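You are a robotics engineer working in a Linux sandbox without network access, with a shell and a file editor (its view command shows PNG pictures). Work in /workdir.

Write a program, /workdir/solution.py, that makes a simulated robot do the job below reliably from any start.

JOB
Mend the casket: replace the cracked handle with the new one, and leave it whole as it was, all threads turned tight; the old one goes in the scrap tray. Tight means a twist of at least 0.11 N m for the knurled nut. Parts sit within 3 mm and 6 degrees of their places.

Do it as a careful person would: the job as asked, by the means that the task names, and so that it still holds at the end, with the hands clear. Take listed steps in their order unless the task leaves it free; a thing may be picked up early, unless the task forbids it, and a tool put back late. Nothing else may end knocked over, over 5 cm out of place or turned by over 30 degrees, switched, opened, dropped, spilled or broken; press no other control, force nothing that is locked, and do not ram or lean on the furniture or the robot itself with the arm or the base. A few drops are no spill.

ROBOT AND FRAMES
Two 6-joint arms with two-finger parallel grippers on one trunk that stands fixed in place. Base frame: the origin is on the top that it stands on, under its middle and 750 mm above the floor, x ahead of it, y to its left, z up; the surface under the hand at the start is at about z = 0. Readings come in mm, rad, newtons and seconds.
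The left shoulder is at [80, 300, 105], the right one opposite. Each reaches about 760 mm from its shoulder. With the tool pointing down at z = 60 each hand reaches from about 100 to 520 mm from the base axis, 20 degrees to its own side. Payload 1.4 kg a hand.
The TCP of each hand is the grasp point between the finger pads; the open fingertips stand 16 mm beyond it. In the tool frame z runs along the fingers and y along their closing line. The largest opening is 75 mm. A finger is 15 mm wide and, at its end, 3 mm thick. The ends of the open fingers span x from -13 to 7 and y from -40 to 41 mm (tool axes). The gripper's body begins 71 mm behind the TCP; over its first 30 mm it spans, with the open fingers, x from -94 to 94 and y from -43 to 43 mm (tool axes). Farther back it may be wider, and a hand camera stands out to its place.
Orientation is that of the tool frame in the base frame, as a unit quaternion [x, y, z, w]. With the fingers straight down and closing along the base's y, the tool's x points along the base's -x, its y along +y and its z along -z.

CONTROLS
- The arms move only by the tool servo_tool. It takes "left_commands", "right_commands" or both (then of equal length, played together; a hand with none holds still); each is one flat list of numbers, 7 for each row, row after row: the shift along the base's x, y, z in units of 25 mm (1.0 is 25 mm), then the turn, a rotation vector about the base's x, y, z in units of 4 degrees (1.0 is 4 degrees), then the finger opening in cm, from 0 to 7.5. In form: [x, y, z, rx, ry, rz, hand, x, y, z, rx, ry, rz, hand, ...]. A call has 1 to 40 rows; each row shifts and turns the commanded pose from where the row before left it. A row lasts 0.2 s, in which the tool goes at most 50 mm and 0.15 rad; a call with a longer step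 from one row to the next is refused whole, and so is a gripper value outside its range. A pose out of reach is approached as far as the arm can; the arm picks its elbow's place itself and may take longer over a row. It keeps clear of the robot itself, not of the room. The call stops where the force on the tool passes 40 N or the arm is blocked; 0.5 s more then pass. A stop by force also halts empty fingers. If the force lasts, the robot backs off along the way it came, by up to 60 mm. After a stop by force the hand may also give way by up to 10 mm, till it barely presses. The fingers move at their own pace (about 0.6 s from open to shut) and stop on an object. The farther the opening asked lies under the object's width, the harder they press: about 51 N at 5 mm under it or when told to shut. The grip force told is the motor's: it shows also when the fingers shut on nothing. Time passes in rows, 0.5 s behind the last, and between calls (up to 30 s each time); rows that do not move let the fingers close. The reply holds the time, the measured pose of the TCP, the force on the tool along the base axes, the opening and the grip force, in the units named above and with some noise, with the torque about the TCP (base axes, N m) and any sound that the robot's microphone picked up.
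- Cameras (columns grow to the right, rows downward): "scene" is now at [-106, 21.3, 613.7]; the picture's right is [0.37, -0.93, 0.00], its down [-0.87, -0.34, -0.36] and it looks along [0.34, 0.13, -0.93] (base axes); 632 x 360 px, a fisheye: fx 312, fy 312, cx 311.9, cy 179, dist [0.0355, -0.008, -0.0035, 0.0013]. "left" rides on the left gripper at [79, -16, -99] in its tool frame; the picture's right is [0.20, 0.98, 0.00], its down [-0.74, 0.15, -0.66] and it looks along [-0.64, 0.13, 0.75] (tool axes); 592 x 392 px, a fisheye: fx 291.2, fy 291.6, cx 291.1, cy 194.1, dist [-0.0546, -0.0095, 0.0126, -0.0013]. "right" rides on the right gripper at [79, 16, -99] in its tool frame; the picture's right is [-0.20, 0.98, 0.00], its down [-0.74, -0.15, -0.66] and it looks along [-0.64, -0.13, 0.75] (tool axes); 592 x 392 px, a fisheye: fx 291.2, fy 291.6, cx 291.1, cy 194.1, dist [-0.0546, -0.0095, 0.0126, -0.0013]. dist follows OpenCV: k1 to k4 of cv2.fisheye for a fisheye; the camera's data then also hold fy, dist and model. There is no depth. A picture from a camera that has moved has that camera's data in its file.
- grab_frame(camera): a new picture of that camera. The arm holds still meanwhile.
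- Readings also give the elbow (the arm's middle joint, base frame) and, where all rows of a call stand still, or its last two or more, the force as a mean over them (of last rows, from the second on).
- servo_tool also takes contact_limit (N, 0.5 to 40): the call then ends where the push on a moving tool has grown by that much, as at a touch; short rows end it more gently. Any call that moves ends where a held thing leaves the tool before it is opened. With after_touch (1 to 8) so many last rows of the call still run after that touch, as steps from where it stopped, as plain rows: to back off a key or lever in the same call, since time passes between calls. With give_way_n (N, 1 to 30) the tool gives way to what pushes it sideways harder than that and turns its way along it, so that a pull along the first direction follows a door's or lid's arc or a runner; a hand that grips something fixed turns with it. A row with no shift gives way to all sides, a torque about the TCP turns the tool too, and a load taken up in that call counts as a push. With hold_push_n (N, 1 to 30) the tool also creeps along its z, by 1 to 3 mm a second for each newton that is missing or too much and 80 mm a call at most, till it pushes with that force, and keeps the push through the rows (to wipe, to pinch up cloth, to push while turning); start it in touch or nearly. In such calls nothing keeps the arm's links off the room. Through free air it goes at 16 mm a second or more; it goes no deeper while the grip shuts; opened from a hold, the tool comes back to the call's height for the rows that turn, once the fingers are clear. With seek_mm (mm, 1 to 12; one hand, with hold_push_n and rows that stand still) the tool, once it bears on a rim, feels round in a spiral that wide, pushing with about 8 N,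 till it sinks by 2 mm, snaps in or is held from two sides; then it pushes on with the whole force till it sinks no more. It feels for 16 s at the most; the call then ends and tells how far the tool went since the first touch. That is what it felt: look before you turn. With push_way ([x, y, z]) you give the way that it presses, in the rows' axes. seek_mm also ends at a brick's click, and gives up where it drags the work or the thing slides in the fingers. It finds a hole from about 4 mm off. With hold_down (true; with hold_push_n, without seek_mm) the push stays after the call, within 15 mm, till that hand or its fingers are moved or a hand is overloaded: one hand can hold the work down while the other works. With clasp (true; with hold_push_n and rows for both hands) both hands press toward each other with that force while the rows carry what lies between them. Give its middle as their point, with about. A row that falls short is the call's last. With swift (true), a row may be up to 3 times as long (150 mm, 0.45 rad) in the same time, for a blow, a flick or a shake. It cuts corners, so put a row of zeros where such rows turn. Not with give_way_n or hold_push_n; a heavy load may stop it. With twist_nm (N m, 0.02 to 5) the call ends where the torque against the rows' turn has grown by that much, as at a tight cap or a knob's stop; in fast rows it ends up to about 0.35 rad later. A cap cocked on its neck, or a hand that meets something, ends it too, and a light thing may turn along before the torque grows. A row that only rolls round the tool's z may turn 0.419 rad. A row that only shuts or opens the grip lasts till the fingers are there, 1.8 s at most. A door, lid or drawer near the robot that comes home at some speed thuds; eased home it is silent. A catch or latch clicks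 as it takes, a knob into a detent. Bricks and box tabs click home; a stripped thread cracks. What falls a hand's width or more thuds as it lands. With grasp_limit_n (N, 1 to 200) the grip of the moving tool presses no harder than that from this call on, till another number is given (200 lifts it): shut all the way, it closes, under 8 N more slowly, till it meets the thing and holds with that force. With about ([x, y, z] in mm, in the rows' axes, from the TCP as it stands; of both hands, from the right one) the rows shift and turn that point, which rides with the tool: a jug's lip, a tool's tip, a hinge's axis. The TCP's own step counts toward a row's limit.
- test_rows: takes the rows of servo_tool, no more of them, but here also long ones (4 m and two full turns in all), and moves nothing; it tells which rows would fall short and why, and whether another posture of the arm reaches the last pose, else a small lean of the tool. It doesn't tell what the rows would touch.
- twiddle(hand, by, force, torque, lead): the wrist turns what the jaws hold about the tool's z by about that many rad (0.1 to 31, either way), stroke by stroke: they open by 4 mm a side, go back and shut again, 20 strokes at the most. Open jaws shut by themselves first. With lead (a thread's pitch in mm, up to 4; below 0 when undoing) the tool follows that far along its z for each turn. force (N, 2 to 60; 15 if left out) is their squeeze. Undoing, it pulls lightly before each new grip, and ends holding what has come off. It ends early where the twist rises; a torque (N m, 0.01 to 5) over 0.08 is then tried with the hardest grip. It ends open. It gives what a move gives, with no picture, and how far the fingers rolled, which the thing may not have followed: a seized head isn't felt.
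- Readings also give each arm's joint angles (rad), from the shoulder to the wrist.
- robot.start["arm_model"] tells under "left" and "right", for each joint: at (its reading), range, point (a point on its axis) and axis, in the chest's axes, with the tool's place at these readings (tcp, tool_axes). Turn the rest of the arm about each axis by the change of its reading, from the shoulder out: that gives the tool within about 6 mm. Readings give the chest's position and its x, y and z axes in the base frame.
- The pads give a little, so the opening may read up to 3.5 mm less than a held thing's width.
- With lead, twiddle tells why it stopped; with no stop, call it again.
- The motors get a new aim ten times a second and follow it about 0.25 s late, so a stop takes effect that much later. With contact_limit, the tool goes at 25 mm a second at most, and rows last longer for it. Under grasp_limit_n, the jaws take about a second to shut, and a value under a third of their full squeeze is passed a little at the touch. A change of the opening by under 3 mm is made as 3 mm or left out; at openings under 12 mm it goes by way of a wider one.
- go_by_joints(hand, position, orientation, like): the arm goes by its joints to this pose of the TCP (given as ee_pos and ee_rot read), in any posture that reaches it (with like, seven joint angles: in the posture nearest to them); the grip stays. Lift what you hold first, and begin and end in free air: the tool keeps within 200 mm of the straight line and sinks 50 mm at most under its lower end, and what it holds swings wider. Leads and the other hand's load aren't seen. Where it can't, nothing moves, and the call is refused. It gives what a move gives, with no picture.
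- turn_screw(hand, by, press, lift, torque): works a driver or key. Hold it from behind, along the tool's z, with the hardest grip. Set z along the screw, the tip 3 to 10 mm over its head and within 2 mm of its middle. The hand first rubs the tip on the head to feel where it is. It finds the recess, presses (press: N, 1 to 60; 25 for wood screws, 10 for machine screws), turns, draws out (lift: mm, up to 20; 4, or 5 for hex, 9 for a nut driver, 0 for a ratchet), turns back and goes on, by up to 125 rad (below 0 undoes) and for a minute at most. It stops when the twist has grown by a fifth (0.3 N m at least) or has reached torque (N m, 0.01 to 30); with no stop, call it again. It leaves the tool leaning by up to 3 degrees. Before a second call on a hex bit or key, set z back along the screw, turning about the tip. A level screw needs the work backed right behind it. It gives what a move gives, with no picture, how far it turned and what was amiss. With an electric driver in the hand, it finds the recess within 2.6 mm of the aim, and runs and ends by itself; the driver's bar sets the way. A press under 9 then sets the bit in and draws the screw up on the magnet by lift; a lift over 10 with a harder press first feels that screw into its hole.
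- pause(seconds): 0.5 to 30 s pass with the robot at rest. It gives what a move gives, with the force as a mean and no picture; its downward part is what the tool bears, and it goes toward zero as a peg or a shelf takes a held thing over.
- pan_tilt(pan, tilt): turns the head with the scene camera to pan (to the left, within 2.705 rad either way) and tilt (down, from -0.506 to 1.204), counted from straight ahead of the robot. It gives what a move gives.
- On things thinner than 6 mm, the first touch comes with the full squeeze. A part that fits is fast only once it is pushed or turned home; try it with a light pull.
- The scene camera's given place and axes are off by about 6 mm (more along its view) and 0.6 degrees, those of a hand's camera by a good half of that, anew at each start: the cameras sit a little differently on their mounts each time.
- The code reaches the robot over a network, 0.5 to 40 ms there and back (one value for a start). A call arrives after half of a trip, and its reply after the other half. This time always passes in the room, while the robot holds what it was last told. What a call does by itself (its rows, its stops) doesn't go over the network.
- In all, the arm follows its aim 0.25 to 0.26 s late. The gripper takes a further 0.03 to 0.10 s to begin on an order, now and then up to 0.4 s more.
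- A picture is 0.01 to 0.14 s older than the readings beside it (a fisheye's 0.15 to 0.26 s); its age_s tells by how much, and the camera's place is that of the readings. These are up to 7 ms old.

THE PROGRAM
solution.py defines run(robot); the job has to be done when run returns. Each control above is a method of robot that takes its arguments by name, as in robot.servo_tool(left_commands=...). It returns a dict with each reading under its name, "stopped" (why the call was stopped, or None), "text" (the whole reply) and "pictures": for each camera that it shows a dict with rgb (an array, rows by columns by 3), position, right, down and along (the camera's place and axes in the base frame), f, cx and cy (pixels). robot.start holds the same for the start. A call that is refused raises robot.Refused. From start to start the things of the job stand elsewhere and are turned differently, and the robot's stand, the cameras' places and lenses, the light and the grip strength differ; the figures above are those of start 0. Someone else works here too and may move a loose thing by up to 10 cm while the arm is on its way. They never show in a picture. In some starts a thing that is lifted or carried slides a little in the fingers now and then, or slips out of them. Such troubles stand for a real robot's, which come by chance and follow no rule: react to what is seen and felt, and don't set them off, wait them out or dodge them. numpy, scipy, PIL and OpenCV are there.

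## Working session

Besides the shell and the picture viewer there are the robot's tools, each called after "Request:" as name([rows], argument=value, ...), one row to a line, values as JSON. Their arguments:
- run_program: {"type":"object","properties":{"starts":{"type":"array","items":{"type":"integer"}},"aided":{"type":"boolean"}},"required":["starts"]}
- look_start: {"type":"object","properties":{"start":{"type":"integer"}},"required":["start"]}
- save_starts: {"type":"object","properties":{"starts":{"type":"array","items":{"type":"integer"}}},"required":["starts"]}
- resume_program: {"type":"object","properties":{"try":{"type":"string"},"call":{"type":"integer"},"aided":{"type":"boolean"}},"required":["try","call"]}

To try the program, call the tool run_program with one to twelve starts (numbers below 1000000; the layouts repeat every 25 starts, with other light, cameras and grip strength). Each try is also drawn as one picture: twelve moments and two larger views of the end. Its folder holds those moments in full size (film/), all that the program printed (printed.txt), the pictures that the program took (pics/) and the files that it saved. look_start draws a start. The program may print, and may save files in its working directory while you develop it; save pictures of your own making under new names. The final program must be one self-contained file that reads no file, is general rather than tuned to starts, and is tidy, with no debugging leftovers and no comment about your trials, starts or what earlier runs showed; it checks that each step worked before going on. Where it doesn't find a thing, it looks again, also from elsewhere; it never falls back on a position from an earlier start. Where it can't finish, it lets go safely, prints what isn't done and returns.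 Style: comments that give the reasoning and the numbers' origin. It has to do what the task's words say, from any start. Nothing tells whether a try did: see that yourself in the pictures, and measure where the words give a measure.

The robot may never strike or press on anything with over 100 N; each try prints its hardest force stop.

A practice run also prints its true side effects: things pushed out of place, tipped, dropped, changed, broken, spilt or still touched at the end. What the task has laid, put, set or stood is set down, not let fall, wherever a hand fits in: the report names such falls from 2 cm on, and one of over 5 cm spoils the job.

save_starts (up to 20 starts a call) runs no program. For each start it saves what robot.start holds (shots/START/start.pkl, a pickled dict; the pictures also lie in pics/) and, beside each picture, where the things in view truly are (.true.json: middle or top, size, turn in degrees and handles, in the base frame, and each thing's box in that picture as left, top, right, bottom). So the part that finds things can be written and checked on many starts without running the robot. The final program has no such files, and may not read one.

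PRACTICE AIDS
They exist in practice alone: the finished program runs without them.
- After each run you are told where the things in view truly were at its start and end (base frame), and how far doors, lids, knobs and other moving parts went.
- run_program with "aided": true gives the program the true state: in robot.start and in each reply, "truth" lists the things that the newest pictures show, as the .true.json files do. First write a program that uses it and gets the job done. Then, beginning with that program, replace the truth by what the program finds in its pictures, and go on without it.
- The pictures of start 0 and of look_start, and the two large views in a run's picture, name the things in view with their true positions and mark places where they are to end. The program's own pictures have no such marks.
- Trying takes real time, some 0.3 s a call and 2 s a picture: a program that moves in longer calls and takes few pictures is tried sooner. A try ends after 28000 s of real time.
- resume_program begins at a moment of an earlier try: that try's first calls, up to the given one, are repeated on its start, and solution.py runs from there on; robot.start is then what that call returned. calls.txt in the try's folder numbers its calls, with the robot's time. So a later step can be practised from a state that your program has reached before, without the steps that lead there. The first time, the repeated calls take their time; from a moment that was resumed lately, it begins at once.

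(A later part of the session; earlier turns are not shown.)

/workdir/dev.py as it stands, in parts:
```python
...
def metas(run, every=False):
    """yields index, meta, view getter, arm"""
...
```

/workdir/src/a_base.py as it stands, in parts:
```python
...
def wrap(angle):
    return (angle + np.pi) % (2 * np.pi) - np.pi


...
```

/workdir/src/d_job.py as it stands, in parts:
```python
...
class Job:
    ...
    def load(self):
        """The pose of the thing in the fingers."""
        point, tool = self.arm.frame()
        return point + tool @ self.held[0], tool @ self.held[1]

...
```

```bash
cd /workdir && sed -n 381,760p src/d_job.py; cat src/z_dev.py; cat show.py pic.py dev.py an37.py
```

```text
        return check

    # ------------------------------------------------------------ the nuts

    def sweep(self, nut):
        """The lean and the widest range of yaw for strokes at a nut."""
        point, also = self.lid(nut.seat + 17 * UP), self.lid([[*nut.seat[:2], 102], [*nut.shelf[:2], 102]])
        yaws = self.arm.bearing(point) + np.arange(-1.8, 1.81, 0.15)
        best, middle = (0,), len(yaws) // 2
        for lean in np.arange(0, 0.5, 0.07):
            free = np.array([self.arm.room([*point, yaw, lean, 0]) > 0.08 for yaw in yaws])
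            if free[middle] and all(self.arm.room([*p, yaws[middle], lean, 0]) > 0.07 for p in also):
                low = yaws[middle - np.r_[free[middle::-1], False].argmin() + 1]
                high = yaws[middle + np.r_[free[middle:], False].argmin() - 1]
                best = max(best, (high - low - 2 * lean, lean, low, high))
        if best[0] <= 0:
            raise Trouble("a nut is out of reach")
        return best[1:]

    def at_nut(self, nut, yaw, lean):
        """The pose for turning a nut. The fingertips stay 4 mm above the collar, which must not turn along."""
        return np.r_[self.lid([*nut.seat[:2], nut.seat[2] + 9.5 + 3 * lean + 0.8 * (nut.at[2] - nut.seat[2])]), yaw, lean, 0]

    def regrip(self, nut, yaw, lean):
        """Lets go of a nut and swings round it to a yaw. The arm trails alike each time, which is learnt."""
        arm, pose = self.arm, self.at_nut(nut, yaw, lean)
        arm.follow([arm.q, *arm.path(arm.pose(), pose + np.r_[self.trail, 0, 0, 0], 30, 0.24)], 35)
        self.held = None
        error = pose[:3] - arm.frame()[0]
        self.trail = np.clip(self.trail + 0.4 * error, -3, 3)
        if abs(error[2]) > 2 or np.linalg.norm(error[:2]) > 3.5:
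            arm.settle(pose, 2, 1.2, 2)

    def turn(self, nut, start, end, lean, force, speed=0.24, press=0.0):
        """Grips a nut with that force and turns it from one yaw to another, following the thread."""
        arm = self.arm
        first = np.r_[self.lid(nut.seat)[:2], arm.pose()[2], start, lean, 0]
        rise = np.clip(nut.at[2] + PITCH * (end - start) / TURN - nut.seat[2], 0, THREAD * PITCH) + nut.seat[2] - nut.at[2]
        path = arm.path(first, first + [0, 0, rise - press, end - start, 0, 0], 30, speed)
        arm.send(arm.lead([arm.q] * (arm.opening > 0) + path), 0, grasp_limit_n=force)
        nut.at[2] += rise
        report(self, f"turned {end - start:.2f} {nut.at[2]:.1f} z{first[2]:.1f} {self.trail}", None)
        self.check_grip(nut.width)

    def turn_gently(self, nut, start, end, lean):
        """A stroke at the top of the thread, slow and with a light push. True if the nut has left the stud even so."""
        if self.held is None:
            self.shut(nut.width, GRIP)
            self.fix("gripped")
            self.hold(self.lid(nut.at))
        self.turn(nut, start, end, lean, GRIP, 0.15, 1.5)
        self.fix("gently")
        return self.load()[0][2] > nut.at[2] + 1.5

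    def gauge(self, nut):
        """How many turns a nut stands above its seat, by a picture; good to about half a turn."""
        self.fix("gauge")
        if not self.sight(nut, np.r_[nut.seat[:2], nut.at[2]], 7) or not nut.on_stud():
            raise Trouble("a nut has left its stud")
        return (nut.at[2] - nut.seat[2]) / PITCH

    def unscrew(self, nut):
        self.locate(nut)
        if not nut.on_stud():
            self.shelve(nut)
            return
        lean, low, high = self.sweep(nut)
        self.over(nut.seat, low, lean, 38)
        self.reach_down(self.at_nut(nut, low, lean))
        self.trail = np.zeros(3)
        done = self.gauge(nut)
        done = done if done > 1 else 0
        nut.at = nut.seat + done * PITCH * UP
        # The thread is to end in the middle of the last stroke, so that a loose nut is never let go.
        left = max((THREAD - done) * TURN - (high - low) / 2, 0)
        for k in range(int(np.ceil(left / (high - low)))):
            angle = min(left, high - low)
            self.regrip(nut, low, lean)
            self.turn(nut, low, low + angle, lean, GRIP)
            left -= angle
            if k % 4 == 3:
                self.fix("turned")
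        self.regrip(nut, low, lean)
        if not self.turn_gently(nut, low, high, lean):
            self.arm.sink(-3)   # a short pull tells whether it is off the thread
            self.fix("pulled")
            if self.load()[0][2] < nut.at[2] + 1.2:
                nut.at[2] -= 1
                raise Trouble("a nut is still on its thread")
        self.lay(nut, (low - high) / 2)

    def screw_on(self, nut):
        self.locate(nut)
        if not nut.on_stud() and self.shelve(nut):
            self.locate(nut)
        lean, low, high = self.sweep(nut)
        self.trail = np.zeros(3)
        if nut.on_stud():
            self.over(nut.seat, high, lean, 38)
            self.reach_down(self.at_nut(nut, high, lean))
            left = self.gauge(nut)
        else:
            yaw, tip = self.stance(nut, [nut.at, nut.seat])
            self.put_on(nut, yaw, tip)
            self.release()
            left = THREAD
        # The fingers slip round the nut at 0.011 N m for each N of grip: a limit that keeps the thread whole.
        # Turning free, the reading stays under 0.1 N m, so close to the seat it is watched step by step.
        for k in range(int((THREAD + 2.5) * TURN / (high - low))):
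            self.regrip(nut, high, lean)
            yaw, firm = max(high - max(left - 0.7, 0) * TURN, low), False
            if left > THREAD - 1:
                if self.turn_gently(nut, high, low, lean):
                    self.lay(nut, (high - low) / 2)
                    raise Trouble("a nut doesn't catch its thread")
            elif yaw < high:
                self.turn(nut, high, yaw, lean, GRIP)
            while yaw > low + 0.1 and not firm:
                self.turn(nut, yaw, max(yaw - 0.4, low), lean, GRIP, 0.15)
                yaw, firm = max(yaw - 0.4, low), self.arm.moment[2] > 0.17
            left -= (high - yaw) / TURN
            if k % 4 == 3:
                self.fix("turned")
            if firm and self.tighten(nut, (low + high) / 2, lean):
                self.release()
                return
        raise Trouble("a nut doesn't get tight")

    def tighten(self, nut, yaw, lean):
        """Takes a fresh grip and turns until the fingers slip; True if the nut bore the twist, down on its seat."""
        self.regrip(nut, yaw + 0.4, lean)
        twists = []
        for start in yaw + 0.4 - 0.16 * np.arange(5):   # the twist swells and ebbs as the knurls pass the pads
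            self.turn(nut, start, start - 0.16, lean, GRIP, 0.07)
            twists.append(self.arm.moment[2])
        return max(twists) > 0.26 and self.gauge(nut) < 1.2

    # ------------------------------------------------------------ the collars

    def remove_collar(self, collar):
        self.locate(collar)
        if collar.on_stud() and collar.at[2] < SHANK + 3:   # a picture doesn't tell its seat from the ledge
            collar.at[2] = collar.seat[2] + 1
        self.shelve(collar)

    def fit_collar(self, collar):
        self.locate(collar)
        if self.shelve(collar):   # found on its stud, it may hang on the ledge; so it starts from the lid again
            self.locate(collar)
        check = self.put_on(collar, *self.stance(collar, [collar.at, collar.seat]))
        self.thread(collar.seat[:1], SHANK, check)
        self.touch_down()

    # ------------------------------------------------------------ the handles

    def plan_carry(self, source, low, target, high, offsets, tilts=(0, 0.12, -0.12, 0.24, -0.24)):
        """How to move a handle: the arm, its yaws at both ends, its lean, its tilt and the pinch's offset; or None."""
        options = [(lean + 2 * abs(tilt) + 0.35 * side + 0.12 * k, side, lean, tilt, offset)
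                   for side in (0, 1) for lean in np.arange(0, 0.45, 0.1) for tilt in tilts for k, offset in enumerate(offsets)]
        for _, side, *hold in sorted(options):
            first = self.grasp_yaw(self.arms[side], source, low, *hold)
            second = None if first is None else self.grasp_yaw(self.arms[side], target, high, *hold)
            if second is not None:
                note("plan", side, np.array([first, second, *hold]))
                return self.arms[side], first, second, *hold
        return None

    def plan_renewal(self, found):
        """A plan that takes the new handle to the studs. Where no one grip can do that, a plan that draws it to
        a free place on the bench first, and that place."""
        # Pinched 28 mm towards the camera, the nearer hole lies right under it.
        plan = self.plan_carry(found, (0, 20), self.tracker.casket, (LID, 92), (-28,))
        if plan is not None:
            return plan, None
        left = self.arms[0]
        way = left.bearing(found) + np.pi * (np.linalg.norm(found[:2] - left.points[0, :2]) > 280)
        for distance, turn in itertools.product((80, 50), (0, 0.5, -0.5, 1, -1)):
            relay = np.r_[place((*found[:2], way + turn), [distance, 0, 0])[:2], found[2]]
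            edge = place(relay, rectangle(94, 12, 0, 12)[0])
            if min(box_distance(local(self.tracker.casket, edge), 112, 60).min(),
                   box_distance(local(self.things["tray"], edge), *TRAY[:2]).min()) > 15:
                plan = self.plan_carry(found, (0, 8), relay, (0, 8), (0, -28, 28), np.arange(-0.4, 0.41, 0.1))
                if plan is not None:
                    return plan, relay
        raise Trouble("the new handle is out of reach")

    def grasp_yaw(self, arm, frame, heights, lean, tilt, offset):
        """The better of the two yaws along a handle at which an arm can hold it at these heights, or None."""
        ways = []
        for flip in (0, np.pi):
            yaw = arm.bearing(frame) + wrap(frame[2] + flip - arm.bearing(frame))
            poses = [np.r_[place((*frame[:2], yaw), [offset, 0, z + BOW_GRIP]), yaw, lean, tilt] for z in heights]
            room = min(map(arm.room, poses))
            if room > 0.07 and (heights[0] >= LID or not self.fouls(arm, poses[0], 36)) and arm.clear(poses[0]):
                ways.append((min(room, 0.25), -abs(yaw - arm.bearing(frame)), yaw))
        return max(ways)[2] if ways else None

    def find(self, thing, vantages):
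        """Measures the tray or the new handle from the first of the poses vantages(frame) that shows it well."""
        for afresh in (False, True):
            if afresh or thing not in self.things:
                if self.held is not None:
                    self.rise(135)
                self.survey(thing)
            for pose in vantages(self.things[thing]):
                self.travel(pose, 75 if self.held is None else None, 125)
                found = measure(self.arm.look(), thing, self.things[thing])
                if found is not None:
                    self.things[thing] = found[:3]
                    return found
        raise Trouble(f"the {thing} can't be made out")

    def behind(self, frame):
        """Poses from which an empty hand sees all of a thing on the bench: the picture ends 79 mm behind the pinch."""
        foot = self.arm.points[0, :2]
        radius = np.clip(np.linalg.norm(frame[:2] - foot) - 60, 110, 400)
        for turn, aside in ((0, 0), (0.5, -0.15), (-0.5, 0.15)):
            bearing = self.arm.bearing(frame) + aside
            yield np.r_[place((*foot, bearing), [radius, 0, 135]), bearing + turn, 0, 0]

    def scrap(self):
        if "tray" not in self.things:
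            self.survey("tray")
        plan = self.plan_carry(self.tracker.casket, (LID, 94), self.things["tray"], (4, 40), (0, 14, 28))
        if plan is None:
            raise Trouble("the tray is out of reach")
        arm, yaw, yaw2, lean, tilt, offset = plan
        self.use(arm)
        self.over(np.zeros(3), yaw, lean, 36, tilt)
        yaw += wrap(2 * (self.tracker.casket[2] - yaw)) / 2
        pose = np.r_[place((*self.tracker.casket[:2], yaw), [offset, 0, LID + bow(offset)[0] - 1]), yaw, lean, tilt]
        self.reach_down(pose)
        self.shut(18.2)
        self.hold(self.lid([0, 0, LID]), spin(UP, yaw))
        arm.move(pose + [0, 0, 32, 0, 0, 0], step=6)
        self.fix("old lifted")
        self.check_grip(18.2)

        def beside(frame):
            """The handle hides the middle of the picture, so the tray is looked at from one side."""
            yaw = yaw2 + wrap(2 * (frame[2] - yaw2)) / 2
            side = np.sign(local((*frame[:2], yaw), self.lid([0, 0, 0]))[1])
            return [np.r_[place((*frame[:2], yaw), [x, y * side, 130]), yaw, lean, tilt] for x, y in ((0, 75), (-40, 90), (0, -75))]

        for _ in range(3):
            tray = self.find("tray", beside)[:3]
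            axes = self.load()[1]
            turn = wrap(2 * (tray[2] - np.arctan2(axes[1, 0], axes[0, 0]))) / 2
            self.rest = self.carrying(np.r_[tray[:2], 4], turn)
            self.travel(self.rest + [0, 0, 40, 0, 0, 0], height=125)
            frame, sides, _ = fit_tray(arm.look(), tray)
            note("tray close", frame, sides)
            if sides > 0.6 and np.linalg.norm(frame[:2] - tray[:2]) < 12:
                break
        else:
            raise Trouble("the tray keeps moving")
        self.check_grip(18.2)
        self.reach_down(self.carrying(np.r_[frame[:2], 8], frame[2] - tray[2]))
        self.touch_down()
        self.rise(125)

    def take_new(self):
        """Grips the new handle. Gives the turn that lines it up with the studs, or None if it was only moved."""
        found = self.find("new handle", self.behind)
        for _ in range(4):
            (arm, yaw, yaw2, lean, tilt, offset), relay = self.plan_renewal(found)
            if arm is not self.arm:
                self.use(arm)
                found = self.find("new handle", self.behind)
                continue
            # A last look from just above it, for it may have been moved meanwhile.
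            self.travel(np.r_[place((*found[:2], yaw), [offset, 0, found[3] + 58]), yaw, lean, tilt], 60, 125)
            before, found = found, measure(arm.look(), "new handle", found)
            if found is None:
                found = self.find("new handle", self.behind)
            elif np.linalg.norm(found[:2] - before[:2]) < 15 and abs(wrap(2 * (found[2] - yaw))) < 0.3:
                break
            self.things["new handle"] = found[:3]
        else:
            raise Trouble("the new handle keeps moving")
        yaw += wrap(2 * (found[2] - yaw)) / 2
        arm.grip(40)
        self.reach_down(np.r_[place((*found[:2], yaw), [offset, 0, found[3] + bow(offset)[0]]), yaw, lean, tilt])
        self.hold(np.r_[found[:2], found[3]], spin(UP, yaw))
        self.shut(18.2)
        self.view = arm.look()
        self.check_handle()
        if relay is None:
            return yaw2 - yaw
        arm.move(self.carrying(self.load()[0] + 6 * UP), self.carrying(np.r_[relay[:2], found[3] + 5]), step=8)
        self.things["new handle"] = relay
        self.touch_down()
        return None

    def renew(self):
        self.use_nearer(self.lid([0, 0, 0]))
        for _ in range(3):
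            turn = self.take_new()
            if turn is not None:
                break
        else:
            raise Trouble("the new handle stays out of reach")
        arm, pose = self.arm, self.arm.pose()
        self.rest = self.carrying(self.load()[0])
        lifted = self.aloft(pose, 122)
        lifted[2] += 120 * np.linalg.norm(lifted[4:] - pose[4:])   # leaning farther dips one end
        arm.move(self.leaning(pose + [0, 0, 25, 0, 0, 0]), step=10)
        arm.move(self.leaning(lifted), self.carrying(self.lid([0, 0, 95]), turn))
        self.fix("handle over")
        self.check_handle()
        for ledge in (STUD_TOP, SHANK):
            self.thread(np.array([-STUD_X, STUD_X]), ledge, self.check_handle)
            self.rest = None
        arm.move(self.carrying(self.lid([0, 0, LID + 1])), step=3)
        self.touch_down()
        self.rise()
        self.fix("handle left")

    def check_handle(self):
        """Renews from the last picture how the new handle lies in the fingers."""
        self.check_grip(18.2)
        origin, axes, share = fit_handle(self.view, *self.load(), [3, 1, 3, 0.04, 0.03, 0.02], (6, 3, 2))
        if share < 0.6:
            raise Trouble("the new handle has slid in the fingers")
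        self.hold(origin, axes)
        note("in hand", self.held[0], rotvec(self.held[1] @ np.diag([-1, 1, -1])) * 57.3, round(share, 2))

    # ------------------------------------------------------------ the whole

    def let_go(self):
        """Lays down whatever is in the fingers and lifts them clear."""
        try:
            if self.arm.opening == 0 and self.arm.width > 10:
                if self.rest is not None:
                    self.travel(self.rest + [0, 0, 4, 0, 0, 0], height=max(self.arm.pose()[2], 104))
                self.touch_down()
        finally:
            self.release()
            self.rise(125)
            self.arm.anchor()

    def attempt(self, step, *parts):
        """Does a step, starting over from a fresh look whenever it goes wrong."""
        for _ in range(TRIES):
            try:
                if not self.tuned:
                    self.find_casket()
                step(*parts)
                return True
            except (Trouble, self.robot.Refused) as trouble:
                print(f"Trouble: {trouble}")
            try:
                self.let_go()
            except (Trouble, self.robot.Refused) as trouble:
                print(f"Trouble in letting go: {trouble}")
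        return False

    def steps(self):
        return [("finding the casket", lambda: None),
                *[("unscrewing a nut", self.unscrew, nut) for nut in self.nuts],
                *[("taking off a collar", self.remove_collar, collar) for collar in self.collars[::-1]],
                ("scrapping the cracked handle", self.scrap),
                ("fitting the new handle", self.renew),
                *[("putting back a collar", self.fit_collar, collar) for collar in self.collars],
                *[("tightening a nut", self.screw_on, nut) for nut in self.nuts[::-1]],
                ("clearing the hands", lambda: self.park(self.arm))]


GRIP = 30
TRIES = 3
import pickle, time, traceback, os, sys
np.set_printoptions(precision=2, suppress=True, linewidth=250)
class Logged:
    def __init__(s, robot):
        s._r = robot; s.log = [('start', {}, {k: v for k, v in robot.start.items()})]; s.start = robot.start; s.Refused = robot.Refused
    def __getattr__(s, name):
        f = getattr(s._r, name)
        def g(**kw):
            t = time.time(); r = f(**kw); s.log.append((name, kw, dict(r, real=time.time() - t)))
            if 'heard' in r['text'] or 'sound' in r['text']: print('SOUND', len(s.log) - 1, [l for l in r['text'].split('\n') if 'heard' in l or 'sound' in l])
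            return r
        return g
def note(*a): print('   ', *a)
def report(job, tag, ok):
    a, T = job.arm, job.tracker
    tr = [t for t in a.reply.get('truth', []) if 'centre' in t]
    c = [t for t in tr if t['name'] == 'green casket']
    s = ''
    if c:
        f = [*c[0]['centre'][:2], T.casket[2] + wrap(2 * (np.radians(c[0]['yaw']) - T.casket[2])) / 2]
        s = f"cask {c[0]['centre']} {c[0]['yaw']} {c[0]['tilt']} " + ' '.join(f"{t['name'].split()[0 if 'handle' in t['name'][4:] else 1][:3]}{local(f, t['centre']).round().astype(int)}{t['yaw']:.0f}/{t['tilt']}" for t in tr if t['name'] in ('knurled nut', 'handle collar', 'cracked handle', 'new handle') and np.linalg.norm(t['centre'][:2] - a.frame()[0][:2]) < 33)
    print(f"{len(job.robot.log) - 1 + job.base} t{a.reply['time_s']:.0f} {tag}", '' if ok is None else (bool(ok), *np.round(T.quality).astype(int).tolist()), 'pinch', local(T.casket, a.frame()[0]).round(1), 'w', a.width, 'F', a.force, 'Mz', a.moment[2], s)
    if ok is not None:
        job.robot.log[-1][2]['meta'] = dict(tag=tag, casket=T.casket.copy(), offsets=a.offsets.copy(), q=a.q.copy(), width=a.width, eye=a.eye, truth=tr, side=a.side, held=job.held)
def dump(job, k):
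    st = dict(k=k, calls=len(job.robot.log) - 1 + job.base, start=job.start0, things=job.things, discs=[d.at for d in job.nuts + job.collars], T=(job.tracker.state, job.tracker.cov),
              arms=[(a.eye, a.offsets, a.aim, a.opening, job.tracker.last[a], a.drift, a.band, a in job.tuned) for a in job.arms], side=job.arms.index(job.arm))
    pickle.dump(st, open(f'state{k}.pkl', 'wb')); print('== step', k, 'done at call', st['calls'])
def run(robot):
    robot = Logged(robot); first = 0; t0 = time.time(); out = sys.stdout; sys.stdout = open('dev.txt', 'w', buffering=1)
    try:
        if RESUME:
            st = pickle.load(open(RESUME, 'rb')); now = robot.start; robot.start = st['start']
            job = Job(robot); job.things = st['things']; job.tracker.state, job.tracker.cov = st['T']
            for d, at in zip(job.nuts + job.collars, st['discs']): d.at = at
            now = robot.pause(seconds=0.5)
            for a, v in zip(job.arms, st['arms']):
                a.eye, a.offsets, a.aim, a.opening, job.tracker.last[a], a.drift, a.band, tuned = v; a.read(now)
                if tuned: job.tuned.add(a)
            job.arm = job.arms[st['side']]; first = st['k'] + 1; job.base = st['calls']
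        else:
            job = Job(robot); job.base = 0
        job.start0 = robot.start
        for k, (name, f, *args) in enumerate(job.steps()):
            if first <= k <= LAST:
                if not job.attempt(f, *args): print('FAILED', k, name); break
                dump(job, k)
        if 'extra' in globals(): extra(job)
    except Exception: traceback.print_exc(file=sys.stdout)
    pickle.dump(robot.log, open('log.pkl', 'wb'))
    print('real', round(time.time() - t0), 'cpu', round(time.process_time()), 'calls', len(robot.log)); sys.stdout.close(); sys.stdout = out
    lines = open('dev.txt').readlines(); print(''.join([l[:110].rstrip() + '\n' for l in lines if l.startswith(('Trouble', 'SOUND', 'FAILED', 'Traceback'))][:8] + lines[-2:])[-700:])
import sys,glob,re
# show.py run from_step to_step
t=open(glob.glob(f'runs/{sys.argv[1]}*/dev.txt')[0] if not glob.glob(f'runs/{sys.argv[1]}/dev.txt') else f'runs/{sys.argv[1]}/dev.txt').read().split('\n')
a,b=int(sys.argv[2]),int(sys.argv[3]); k=0
for l in t:
    if a<=k<=b and not re.match(r'(left|right|chest|head|time)[_ ]',l):
        l=re.sub(r'cask \[(\S+)\.0, (\S+)\.0, (\S+)\.0\]',r'c\1,\2,\3',l); l=re.sub(r'\[ +','[',l); l=re.sub(r' +',' ',l); l=l.replace('True, ','').replace('pinch ','').replace('None ','').replace(', ',' ')
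        if len(sys.argv)<5 or re.search(sys.argv[4],l): print(l[:230])
    m=re.match(r'== step (\d+)',l)
    if m: k=int(m.group(1))+1
# pic.py cols scale run:call ...   (call = index in log of the grab_frame; crop with run:call:x0,y0,x1,y1)
import sys,cv2,numpy as np,pickle,glob
cols=int(sys.argv[1]); sc=float(sys.argv[2]); logs={}; ims=[]
for a in sys.argv[3:]:
    f=a.split(':'); run=f[0]
    if run not in logs: logs[run]=pickle.load(open(f'runs/{run}/log.pkl','rb'))
    for c in f[1].split(','):
        i=int(c)
        while logs[run][i][0]!='grab_frame': i+=1
        im=list(logs[run][i][2]['pictures'].values())[0]['rgb'][...,::-1].copy()
        if len(f)>2: x0,y0,x1,y1=map(int,f[2].split(',')); im=im[y0:y1,x0:x1]
        im=cv2.resize(im,None,fx=sc,fy=sc,interpolation=cv2.INTER_CUBIC if sc>1 else cv2.INTER_AREA)
        cv2.putText(im,f'{run[4:]} {i}',(5,18),0,0.55,(0,255,255),1); ims.append(im)
H=max(i.shape[0] for i in ims); W=max(i.shape[1] for i in ims)
ims=[cv2.copyMakeBorder(i,0,H-i.shape[0],0,W-i.shape[1],0) for i in ims]
while len(ims)%cols: ims.append(ims[0]*0)
cv2.imwrite('pics/m1.png',np.vstack([np.hstack(ims[i:i+cols]) for i in range(0,len(ims),cols)]))
import pickle, json, sys, types, glob, os, time
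src=''.join(open('/workdir/src/'+f).read() for f in sorted(os.listdir('/workdir/src')) if f[0] in 'abcdefgh' and f.endswith('.py'))
note=lambda *a: None
exec(compile(src,'sol','exec'))
np.set_printoptions(precision=2, suppress=True, linewidth=200)
class Fake:
    def __init__(s,start): s.start=start
def load(run):
    return pickle.load(open(f'/workdir/runs/{run}/log.pkl','rb'))
def draw(view,pts,sc=2,col=(255,0,255),im=None):
    if im is None: im=cv2.resize(view.rgb[...,::-1].astype(np.uint8),None,fx=sc,fy=sc,interpolation=cv2.INTER_CUBIC)
    for p in view.pixels(pts).reshape(-1,2):
        cv2.circle(im,(int(round((p[0]+.5)*sc-.5)),int(round((p[1]+.5)*sc-.5))),1,col,-1)
    return im
def metas(run, every=False):
    """yields index, meta, view getter, arm"""
    log=load(run); arms={s:Arm(Fake(log[0][2]),s) for s in ('left','right')}; m=None
    for i,(n,kw,r) in enumerate(log):
        if n=='grab_frame' and kw['camera']!='scene' and ('meta' in r or every and m):
            if 'meta' in r:
                m=r['meta']; a=arms[m['side']]; a.q,a.offsets,a.eye,a.width=m['q'],m['offsets'],m['eye'],m['width']
            else: a.read(log[i-1][2]); m=dict(m,tag='-',truth=[t for t in r.get('truth',[]) if 'centre' in t])
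            yield i,m,(lambda r=r,a=a,m=m: _v(r,a,m)),a
def _v(r,a,m):
    v=View(r['pictures'][m['side']]); a.mount(v,a.offsets); a.mask(v); return v
from dev import *
import sys
run=sys.argv[1]; lo,hi=int(sys.argv[2]),int(sys.argv[3])
log=load(run); a=Arm(Fake(log[0][2]),'left')
pos,axes,_=a.forward(a.q); aim=a.q.copy()
for i,(n,kw,r) in enumerate(log[:hi+1]):
    if n=='go_by_joints': pos,axes=np.array(kw['position']),Rotation.from_quat(kw['orientation']).as_matrix()
    if n=='servo_tool' and 'left_commands' in kw:
        for row in np.array(kw['left_commands']).reshape(-1,7):
            pos=pos+25*row[:3]; axes=turned(np.radians(4*row[3:6]))@axes
            for _ in range(3):
                p,ax,j=a.forward(aim); aim=aim+np.linalg.solve(j,np.r_[pos-p,rotvec(axes@ax.T)])
    if i>=lo and n in('servo_tool','pause','go_by_joints'):
        q0=a.q.copy(); a.read(r)
        tr=[(t['centre'][2],t['yaw'],t['tilt']) for t in r.get('truth',[]) if t['name'] in sys.argv[4:] and 'centre' in t and np.linalg.norm(np.array(t['centre'][:2])-r['left_ee_pos'][:2])<45]
        print(i,n[:3],len(kw.get('left_commands',[]))//7,'p',np.array(r['left_ee_pos']),'dq',((a.q-q0)*1e3).round().astype(int),'lag',((aim-a.q)*1e3).round().astype(int),'F',a.force,a.width,tr,r['stopped'] or '',[l[-110:] for l in r['text'].split('\n') if 'reach' in l] or '')
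```

```bash
cd /workdir && ls runs | tail -12; python3 show.py 020_23 0 0 2>/dev/null | head -20 || true; ls runs/020*
```

```text
017_start0
018_start35
018_start4
019_start0
020_start10
020_start20
020_start21
020_start23
020_start3
020_start41
020_start7
020_start9
runs/020_start10:
calls.txt
dev.txt
film
film.png
log.pkl
pics
printed.txt
solution.py
state0.pkl
state1.pkl
state10.pkl
state11.pkl
state2.pkl
state3.pkl
state4.pkl
state5.pkl
state6.pkl
state7.pkl
state8.pkl
state9.pkl

runs/020_start20:
calls.txt
dev.txt
film
film.png
log.pkl
pics
printed.txt
solution.py
state0.pkl
state1.pkl

runs/020_start21:
calls.txt
dev.txt
film
film.png
log.pkl
pics
printed.txt
solution.py
state0.pkl
state1.pkl
state10.pkl
state11.pkl
state2.pkl
state3.pkl
state4.pkl
state5.pkl
state6.pkl
state7.pkl
state8.pkl
state9.pkl

runs/020_start23:
calls.txt
dev.txt
film
film.png
log.pkl
pics
printed.txt
solution.py
state0.pkl
state1.pkl
state2.pkl
state3.pkl
state4.pkl
state5.pkl

runs/020_start3:
calls.txt
dev.txt
film
film.png
log.pkl
pics
printed.txt
solution.py
state0.pkl
state1.pkl
state10.pkl
state11.pkl
state2.pkl
state3.pkl
state4.pkl
state5.pkl
state6.pkl
state7.pkl
state8.pkl
state9.pkl

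runs/020_start41:
calls.txt
dev.txt
film
film.png
log.pkl
pics
printed.txt
solution.py
state0.pkl
state1.pkl
state10.pkl
state11.pkl
state2.pkl
state3.pkl
state4.pkl
state5.pkl
state6.pkl
state7.pkl
state8.pkl
state9.pkl

runs/020_start7:
calls.txt
dev.txt
film
film.png
log.pkl
pics
printed.txt
solution.py
state0.pkl
state1.pkl
state2.pkl
state3.pkl
state4.pkl
state5.pkl

runs/020_start9:
calls.txt
dev.txt
film
film.png
log.pkl
pics
printed.txt
solution.py
state0.pkl
state1.pkl
state10.pkl
state11.pkl
state2.pkl
state3.pkl
state4.pkl
state5.pkl
state6.pkl
state7.pkl
state8.pkl
state9.pkl
```

```bash
cd /workdir && python3 show.py 020_start23 0 0 | head -12; python3 show.py 020_start23 5 6 'measure|plan|survey|Trouble|over|tray|handle' | head -60
```

```text
 survey {'casket': array([316.  128.  1.19]) 'tray': array([148.  107.  1.61]) 'new handle': array([205.  -64.  2.93])}
8 t11 first (632 21 28 29) [-23.4 2. 132.3] w 75.0 F [-4.7 4.5 -3.3] Mz -0.07 c326,136,42 -113.0 0 cra[0 -2 79]-113/0
11 t14 first (715 24 2 5) [0.4 1.3 134.1] w 75.0 F [5.9 -2.7 2.8] Mz 0.06 c326,136,42 -113.0 0 cra[0 -2 79]-113/0
== step 0 done at call 11
 plan 0 [-1.94 -1.54 0.2 0. 0. ]
189 t319 over (367 38 2 4) [3.4 -1.3 112. ] w 35.8 F [5.3 -2.1 2.2] Mz 0.05 c326,136,42 -112.0 0 col[51 -40 66]-113/0
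 measure tray 0.54 0.94 [190.15 105.46 1.59 0. ]
 tray close [191.1 107.3 1.6] 1.0
 measure new handle 0.99 0.88 [247.09 -63.57 2.98 2.54]
 plan 0 [-0.16 1.2 0. 0. -28. ]
 measure new handle 0.97 0.92 [245.85 -66.34 2.99 1.37]
230 t363 handle over (485 10 2 4) [-26.3 -0.5 117.7] w 17.9 F [0.4 -1.2 2.1] Mz -0.08 c326,136,42 -112.0 0 new[2 -1 111]-113/1
Trouble: the left arm was stopped: out of reach
 measure new handle 0.99 0.91 [230.21 -67.58 3.01 3.41]
 plan 0 [-0.13 1.21 0. -0.12 -28. ]
 measure new handle 0.98 0.89 [226.75 -69.62 3.01 2.31]
688 t1002 handle over (527 18 1 4) [-27.3 -0.5 116.1] w 17.6 F [4.3 -2.4 1.1] Mz -0.06 c326,137,42 -112.0 0 new[2 -2 112]-112/2
Trouble: the new handle has slid in the fingers
 measure new handle 0.98 0.87 [219.43 -68.97 3.03 1.77]
 plan 0 [-0.11 1.19 0. 0. -28. ]
 measure new handle 0.99 0.91 [216.83 -71.16 3.03 1.23]
767 t1106 handle over (529 13 3 4) [-29.7 -2.4 116.2] w 17.9 F [-5.8 2.2 -3.4] Mz -0.05 c326,137,42 -112.0 0 new[0 -3 111]-112/1
Trouble: the new handle has slid in the fingers
FAILED 6 fitting the new handle
```

```bash
cd /workdir && cat > an38.py <<'E'
from dev import *
import sys
for run in sys.argv[1:]:
    out=[]
    for i,m,v,a in metas(run):
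        c=[t for t in m['truth'] if t['name']=='green casket']
        if c: out.append((i,m['tag'],m['casket'][:2]-c[0]['centre'][:2],np.degrees(wrap(2*(m['casket'][2]-np.radians(c[0]['yaw'])))/2),m['offsets']*1e3))
    print(run)
    for o in out[:3]+out[3::len(out)//5]: print('  ',o[0],o[1],o[2].round(1),round(o[3],1),o[4].round(0))
E
python3 an38.py 020_start23 020_start3 020_start9 020_start10 020_start21 020_start41
```

```text
020_start23
   8 first [34.5  0.7] -4.1 [   7.    6.  -18. -109.   60.    1.]
   11 first [34.2  0.6] -3.7 [   5.    3.  -15. -107.   57.   10.]
   14 over [30.4  2.4] 0.4 [   9.   -7.   -2. -111.   68.   77.]
   17 over [30.4  2.7] 0.4 [   4.   -8.   -2. -112.   69.   82.]
   174 shut [33.1  3.8] 0.9 [  -3.   -3.   -8. -106.   68.   91.]
   343 lining up [33.4  3.5] 0.9 [   1.   -2.   -9. -108.   74.   93.]
   482 lowered [34.4  4. ] 0.8 [  -1.   -5.   -8. -116.   73.   90.]
   625 lining up [35.8  5.5] 1.1 [  -8.   -8.   -3. -117.   72.   89.]
020_start3
   8 first [-5.5 -3.1] -1.7 [-1.  5. 18. 24. 17.  2.]
   11 first [-5.5 -3.9] -0.8 [ 2. 10. 18. 34. 16. 20.]
   14 over [-6.  -2.2] -0.1 [ 4. -0. 20. 26. 12. 26.]
   17 over [-5.6 -3.4] -0.0 [-3. 14. 10. 33. 13. 31.]
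   127 over [-5.6 -5.4] 0.5 [ 1. 23.  2. 37. 13. 33.]
   252 handle left [-5.6 -4.2] 0.4 [-3. 21.  5. 36. 12. 32.]
   328 lowered [-4.6 -3.9] 0.9 [-9. 19.  7. 38. 10. 33.]
   406 gently [-4.3 -3.4] -0.2 [-10.  21.  12.  41.  16.  31.]
   538 gauge [-3.7  1.3] 1.4 [-24.   4.  17.  37.  11.  38.]
020_start9
   8 first [-4.2  2.5] -1.7 [-5. -1. 11. 32. 26. -1.]
   11 first [-4.2  1.2] -0.1 [-4.  0. 15. 31. 25. 31.]
   14 over [-4.1  1.5] 0.8 [ 0.  1. 10. 29. 25. 43.]
   17 over [-3.1  1. ] 0.6 [-5. 10.  1. 37. 22. 43.]
   141 over [-1.3  2.7] 1.7 [-11.  19. -20.  47.  27.  43.]
   276 handle left [-0.4  2. ] 1.0 [-11.  16. -14.  41.  24.  37.]
   349 lining up [1.1 4.5] 1.4 [-18.  17. -12.  43.  28.  33.]
   439 turned [1.4 1.5] 1.9 [-12.  22. -25.  45.  32.  44.]
020_start10
   8 first [ 5.7 -1.9] 2.3 [ -7.  -7.   6. -23. -22.  -3.]
   11 first [ 6.7 -2.2] 1.7 [ -7.  -0.  -0. -25. -24. -11.]
   14 over [ 6.9 -1.2] 0.9 [ -4.  -4.   2. -20. -26. -30.]
   17 over [ 7.7 -1.3] 0.6 [ -5.   3.  -4. -20. -27. -29.]
   127 over [ 8.6 -1.7] -0.5 [ -6.   7.  -7. -20. -25. -46.]
   244 over [ 8.  -0.3] -0.4 [ -7.   1.  -5. -20. -27. -46.]
   321 lining up [ 7.6 -1. ] -0.3 [-12.   6.  -3. -17. -22. -44.]
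   430 over [7.8 0.7] -0.1 [-12.   5.  -8. -16. -24. -46.]
020_start21
   8 first [ 1.4 -6.1] 2.3 [  4.   1.   1. -11. -19.   1.]
   11 first [ 1.3 -5.3] 1.1 [  3.   5.   1. -13. -27. -19.]
   14 over [ 0.6 -4. ] -0.0 [  0.  -1.   9. -13. -28. -41.]
   17 over [ 1.4 -4.5] -0.4 [  1.   6.  -0. -10. -26. -45.]
   169 shut [ 3.  -3.6] -0.3 [  0.   9.  -6.  -4. -28. -53.]
   305 lining up [ 2.  -2.9] -0.1 [ -1.   4.   3.  -8. -28. -48.]
   421 lining up [ 2.8 -3.2] -0.5 [ -4.   3.  -1. -10. -28. -52.]
   532 turned [ 3.8 -1.1] 0.0 [-10.   6.  -3. -10. -26. -49.]
020_start41
   8 first [-20.6   2.2] -1.2 [-5.  3. 13. 77. 12.  0.]
   11 first [-20.8  -0.3] 0.9 [-4. -3. 27. 73.  7. 39.]
   14 over [-23.1   0.4] 0.9 [ -0. -15.  37.  74.   2.  35.]
   17 over [-23.1   0.4] 0.8 [ -5. -13.  38.  72.   0.  38.]
   127 over [-21.9   0.4] 0.3 [-3. -4. 25. 76.  9. 32.]
   241 lowered [-22.    1.2] 0.0 [-3. -7. 26. 76.  8. 28.]
   326 lining up [-21.6   1.3] 0.2 [-4. -5. 29. 74. 10. 29.]
   400 turned [-21.4   4.4] 0.7 [-15.  -1.  29.  77.  11.  31.]
```

```bash
cd /workdir && python3 - <<'E'
import json,glob,numpy as np
for s in range(25):
    f=glob.glob(f'shots/{s}/**/*scene*.true.json',recursive=True)[0]
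    T=json.load(open(f)); T=T if isinstance(T,list) else T.get('things',T)
    o=''
    for t in T:
        if t['name'] in('green casket','new handle','scrap tray') or 'tray' in t['name']:
            c=np.array(t.get('centre',t.get('top'))); 
            o+=f" {t['name'][-6:]} {c[:2].round()} y{t['yaw']:.0f} RL{np.hypot(c[0]-60,c[1]-300):.0f} RR{np.hypot(c[0]-60,c[1]+300):.0f} |"
    print(s,o)
print(sorted({t['name'] for t in T}))
E
ls shots/7/pics; python3 show.py 020_start7 6 6 | head
```

```text
0  casket [201. 122.] y-92 RL227 RR445 | handle [387. 112.] y56 RL377 RR526 | p tray [245. 367.] y-90 RL197 RR692 | p tray [245. 367.] y-90 RL197 RR692 |
1  casket [379. 109.] y-70 RL372 RR519 | handle [386. -76.] y-173 RL498 RR396 | p tray [245. 317.] y-90 RL186 RR644 | p tray [245. 317.] y-90 RL186 RR644 |
2  casket [312. 130.] y-62 RL304 RR498 | handle [289. -91.] y166 RL453 RR310 | p tray [245. 317.] y-90 RL186 RR644 | p tray [245. 317.] y-90 RL186 RR644 |
3  casket [164.  38.] y-115 RL282 RR354 | handle [381.  48.] y144 RL408 RR473 | p tray [245. 267.] y-90 RL188 RR596 | p tray [245. 267.] y-90 RL188 RR596 |
4  casket [328. 132.] y-65 RL316 RR508 | handle [299. -71.] y13 RL441 RR331 | p tray [245. 317.] y-90 RL186 RR644 | p tray [245. 317.] y-90 RL186 RR644 |
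5  casket [275. 139.] y-97 RL269 RR489 | handle [318. -73.] y20 RL454 RR344 | p tray [245. 317.] y-90 RL186 RR644 | p tray [245. 317.] y-90 RL186 RR644 |
6  casket [331. 113.] y-67 RL329 RR494 | handle [273. -92.] y14 RL446 RR298 | p tray [245. 317.] y-90 RL186 RR644 | p tray [245. 317.] y-90 RL186 RR644 |
7  casket [332. 116.] y-84 RL328 RR497 | handle [154. 261.] y-100 RL102 RR569 | p tray [245. 417.] y-90 RL219 RR740 | p tray [245. 417.] y-90 RL219 RR740 |
8  casket [317.  74.] y-119 RL342 RR454 | handle [ 201. -101.] y-10 RL425 RR244 | p tray [245. 317.] y-90 RL186 RR644 | p tray [245. 317.] y-90 RL186 RR644 |
9  casket [357.  20.] y-91 RL408 RR437 | handle [169.  99.] y137 RL229 RR414 | p tray [245. 317.] y-90 RL186 RR644 | p tray [245. 317.] y-90 RL186 RR644 |
10  casket [281. 152.] y-94 RL266 RR503 | handle [421. 140.] y91 RL395 RR569 | p tray [245. 367.] y-90 RL197 RR692 | p tray [245. 367.] y-90 RL197 RR692 |
11  casket [378.  59.] y-88 RL399 RR480 | handle [167.  48.] y-169 RL274 RR364 | p tray [245. 317.] y-90 RL186 RR644 | p tray [245. 317.] y-90 RL186 RR644 |
12  casket [330.  68.] y-93 RL356 RR456 | handle [171. 141.] y-125 RL194 RR455 | p tray [245. 317.] y-90 RL186 RR644 | p tray [245. 317.] y-90 RL186 RR644 |
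13  casket [168.  87.] y-111 RL239 RR402 | handle [358. 117.] y-82 RL350 RR513 | p tray [245. 317.] y-90 RL186 RR644 | p tray [245. 317.] y-90 RL186 RR644 |
14  casket [360. 110.] y-118 RL355 RR508 | handle [330. -89.] y169 RL474 RR343 | p tray [245. 317.] y-90 RL186 RR644 | p tray [245. 317.] y-90 RL186 RR644 |
15  casket [375. 125.] y-117 RL360 RR529 | handle [243. -45.] y7 RL391 RR314 | p tray [245. 317.] y-90 RL186 RR644 | p tray [245. 317.] y-90 RL186 RR644 |
16  casket [373. 259.] y-106 RL316 RR641 | handle [208.  19.] y19 RL318 RR352 | p tray [200. 207.] y-169 RL168 RR526 | p tray [200. 207.] y-169 RL168 RR526 |
17  casket [226.  90.] y-73 RL268 RR424 | handle [363.  16.] y-99 RL415 RR438 | p tray [245. 317.] y-90 RL186 RR644 | p tray [245. 317.] y-90 RL186 RR644 |
18  casket [376. 132.] y-119 RL358 RR535 | handle [311. -73.] y-174 RL450 RR338 | p tray [245. 317.] y-90 RL186 RR644 | p tray [245. 317.] y-90 RL186 RR644 |
19  casket [194. 108.] y-78 RL234 RR429 | handle [382. -39.] y-64 RL468 RR414 | p tray [245. 317.] y-90 RL186 RR644 | p tray [245. 317.] y-90 RL186 RR644 |
20  casket [231.  79.] y-88 RL279 RR416 | handle [ 367. -116.] y-13 RL517 RR358 | p tray [245. 267.] y-90 RL188 RR596 | p tray [245. 267.] y-90 RL188 RR596 |
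21  casket [353.  72.] y-90 RL371 RR474 | handle [ 295. -134.] y10 RL494 RR288 | p tray [245. 267.] y-90 RL188 RR596 | p tray [245. 267.] y-90 RL188 RR596 |
22  casket [323. 122.] y-97 RL318 RR497 | handle [258. -90.] y2 RL437 RR289 | p tray [245. 317.] y-90 RL186 RR644 | p tray [245. 317.] y-90 RL186 RR644 |
23  casket [326. 136.] y-113 RL312 RR511 | handle [210. -65.] y170 RL395 RR279 | p tray [158. 107.] y0 RL216 RR419 |
24  casket [212. 105.] y-44 RL247 RR433 | handle [260. -83.] y-4 RL432 RR295 | p tray [245. 317.] y-90 RL186 RR644 | p tray [245. 317.] y-90 RL186 RR644 |
['beeswax stick', 'black spindle nut', 'corner guard', 'cracked handle', 'green casket', 'knurled nut', 'leather rosette', 'new handle', 'peg board', 'red box bag', 'scrap tray']
000_left.json
000_left.png
000_left.true.json
000_right.json
000_right.png
000_right.true.json
000_scene.json
000_scene.png
000_scene.true.json
 measure new handle 0.95 0.86 [149.88 265.58 1.41 0.78]
Trouble: the new handle is out of reach
Trouble in letting go: 8.790000000000001 is not a number from 0 to 7.5
 measure new handle 0.95 0.87 [150.57 264.25 1.41 0.73]
Trouble: the new handle is out of reach
Trouble in letting go: 8.790000000000001 is not a number from 0 to 7.5
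 measure new handle 0.95 0.88 [150.21 264.55 1.41 0.61]
Trouble: the new handle is out of reach
Trouble in letting go: 8.790000000000001 is not a number from 0 to 7.5
FAILED 6 fitting the new handle
```

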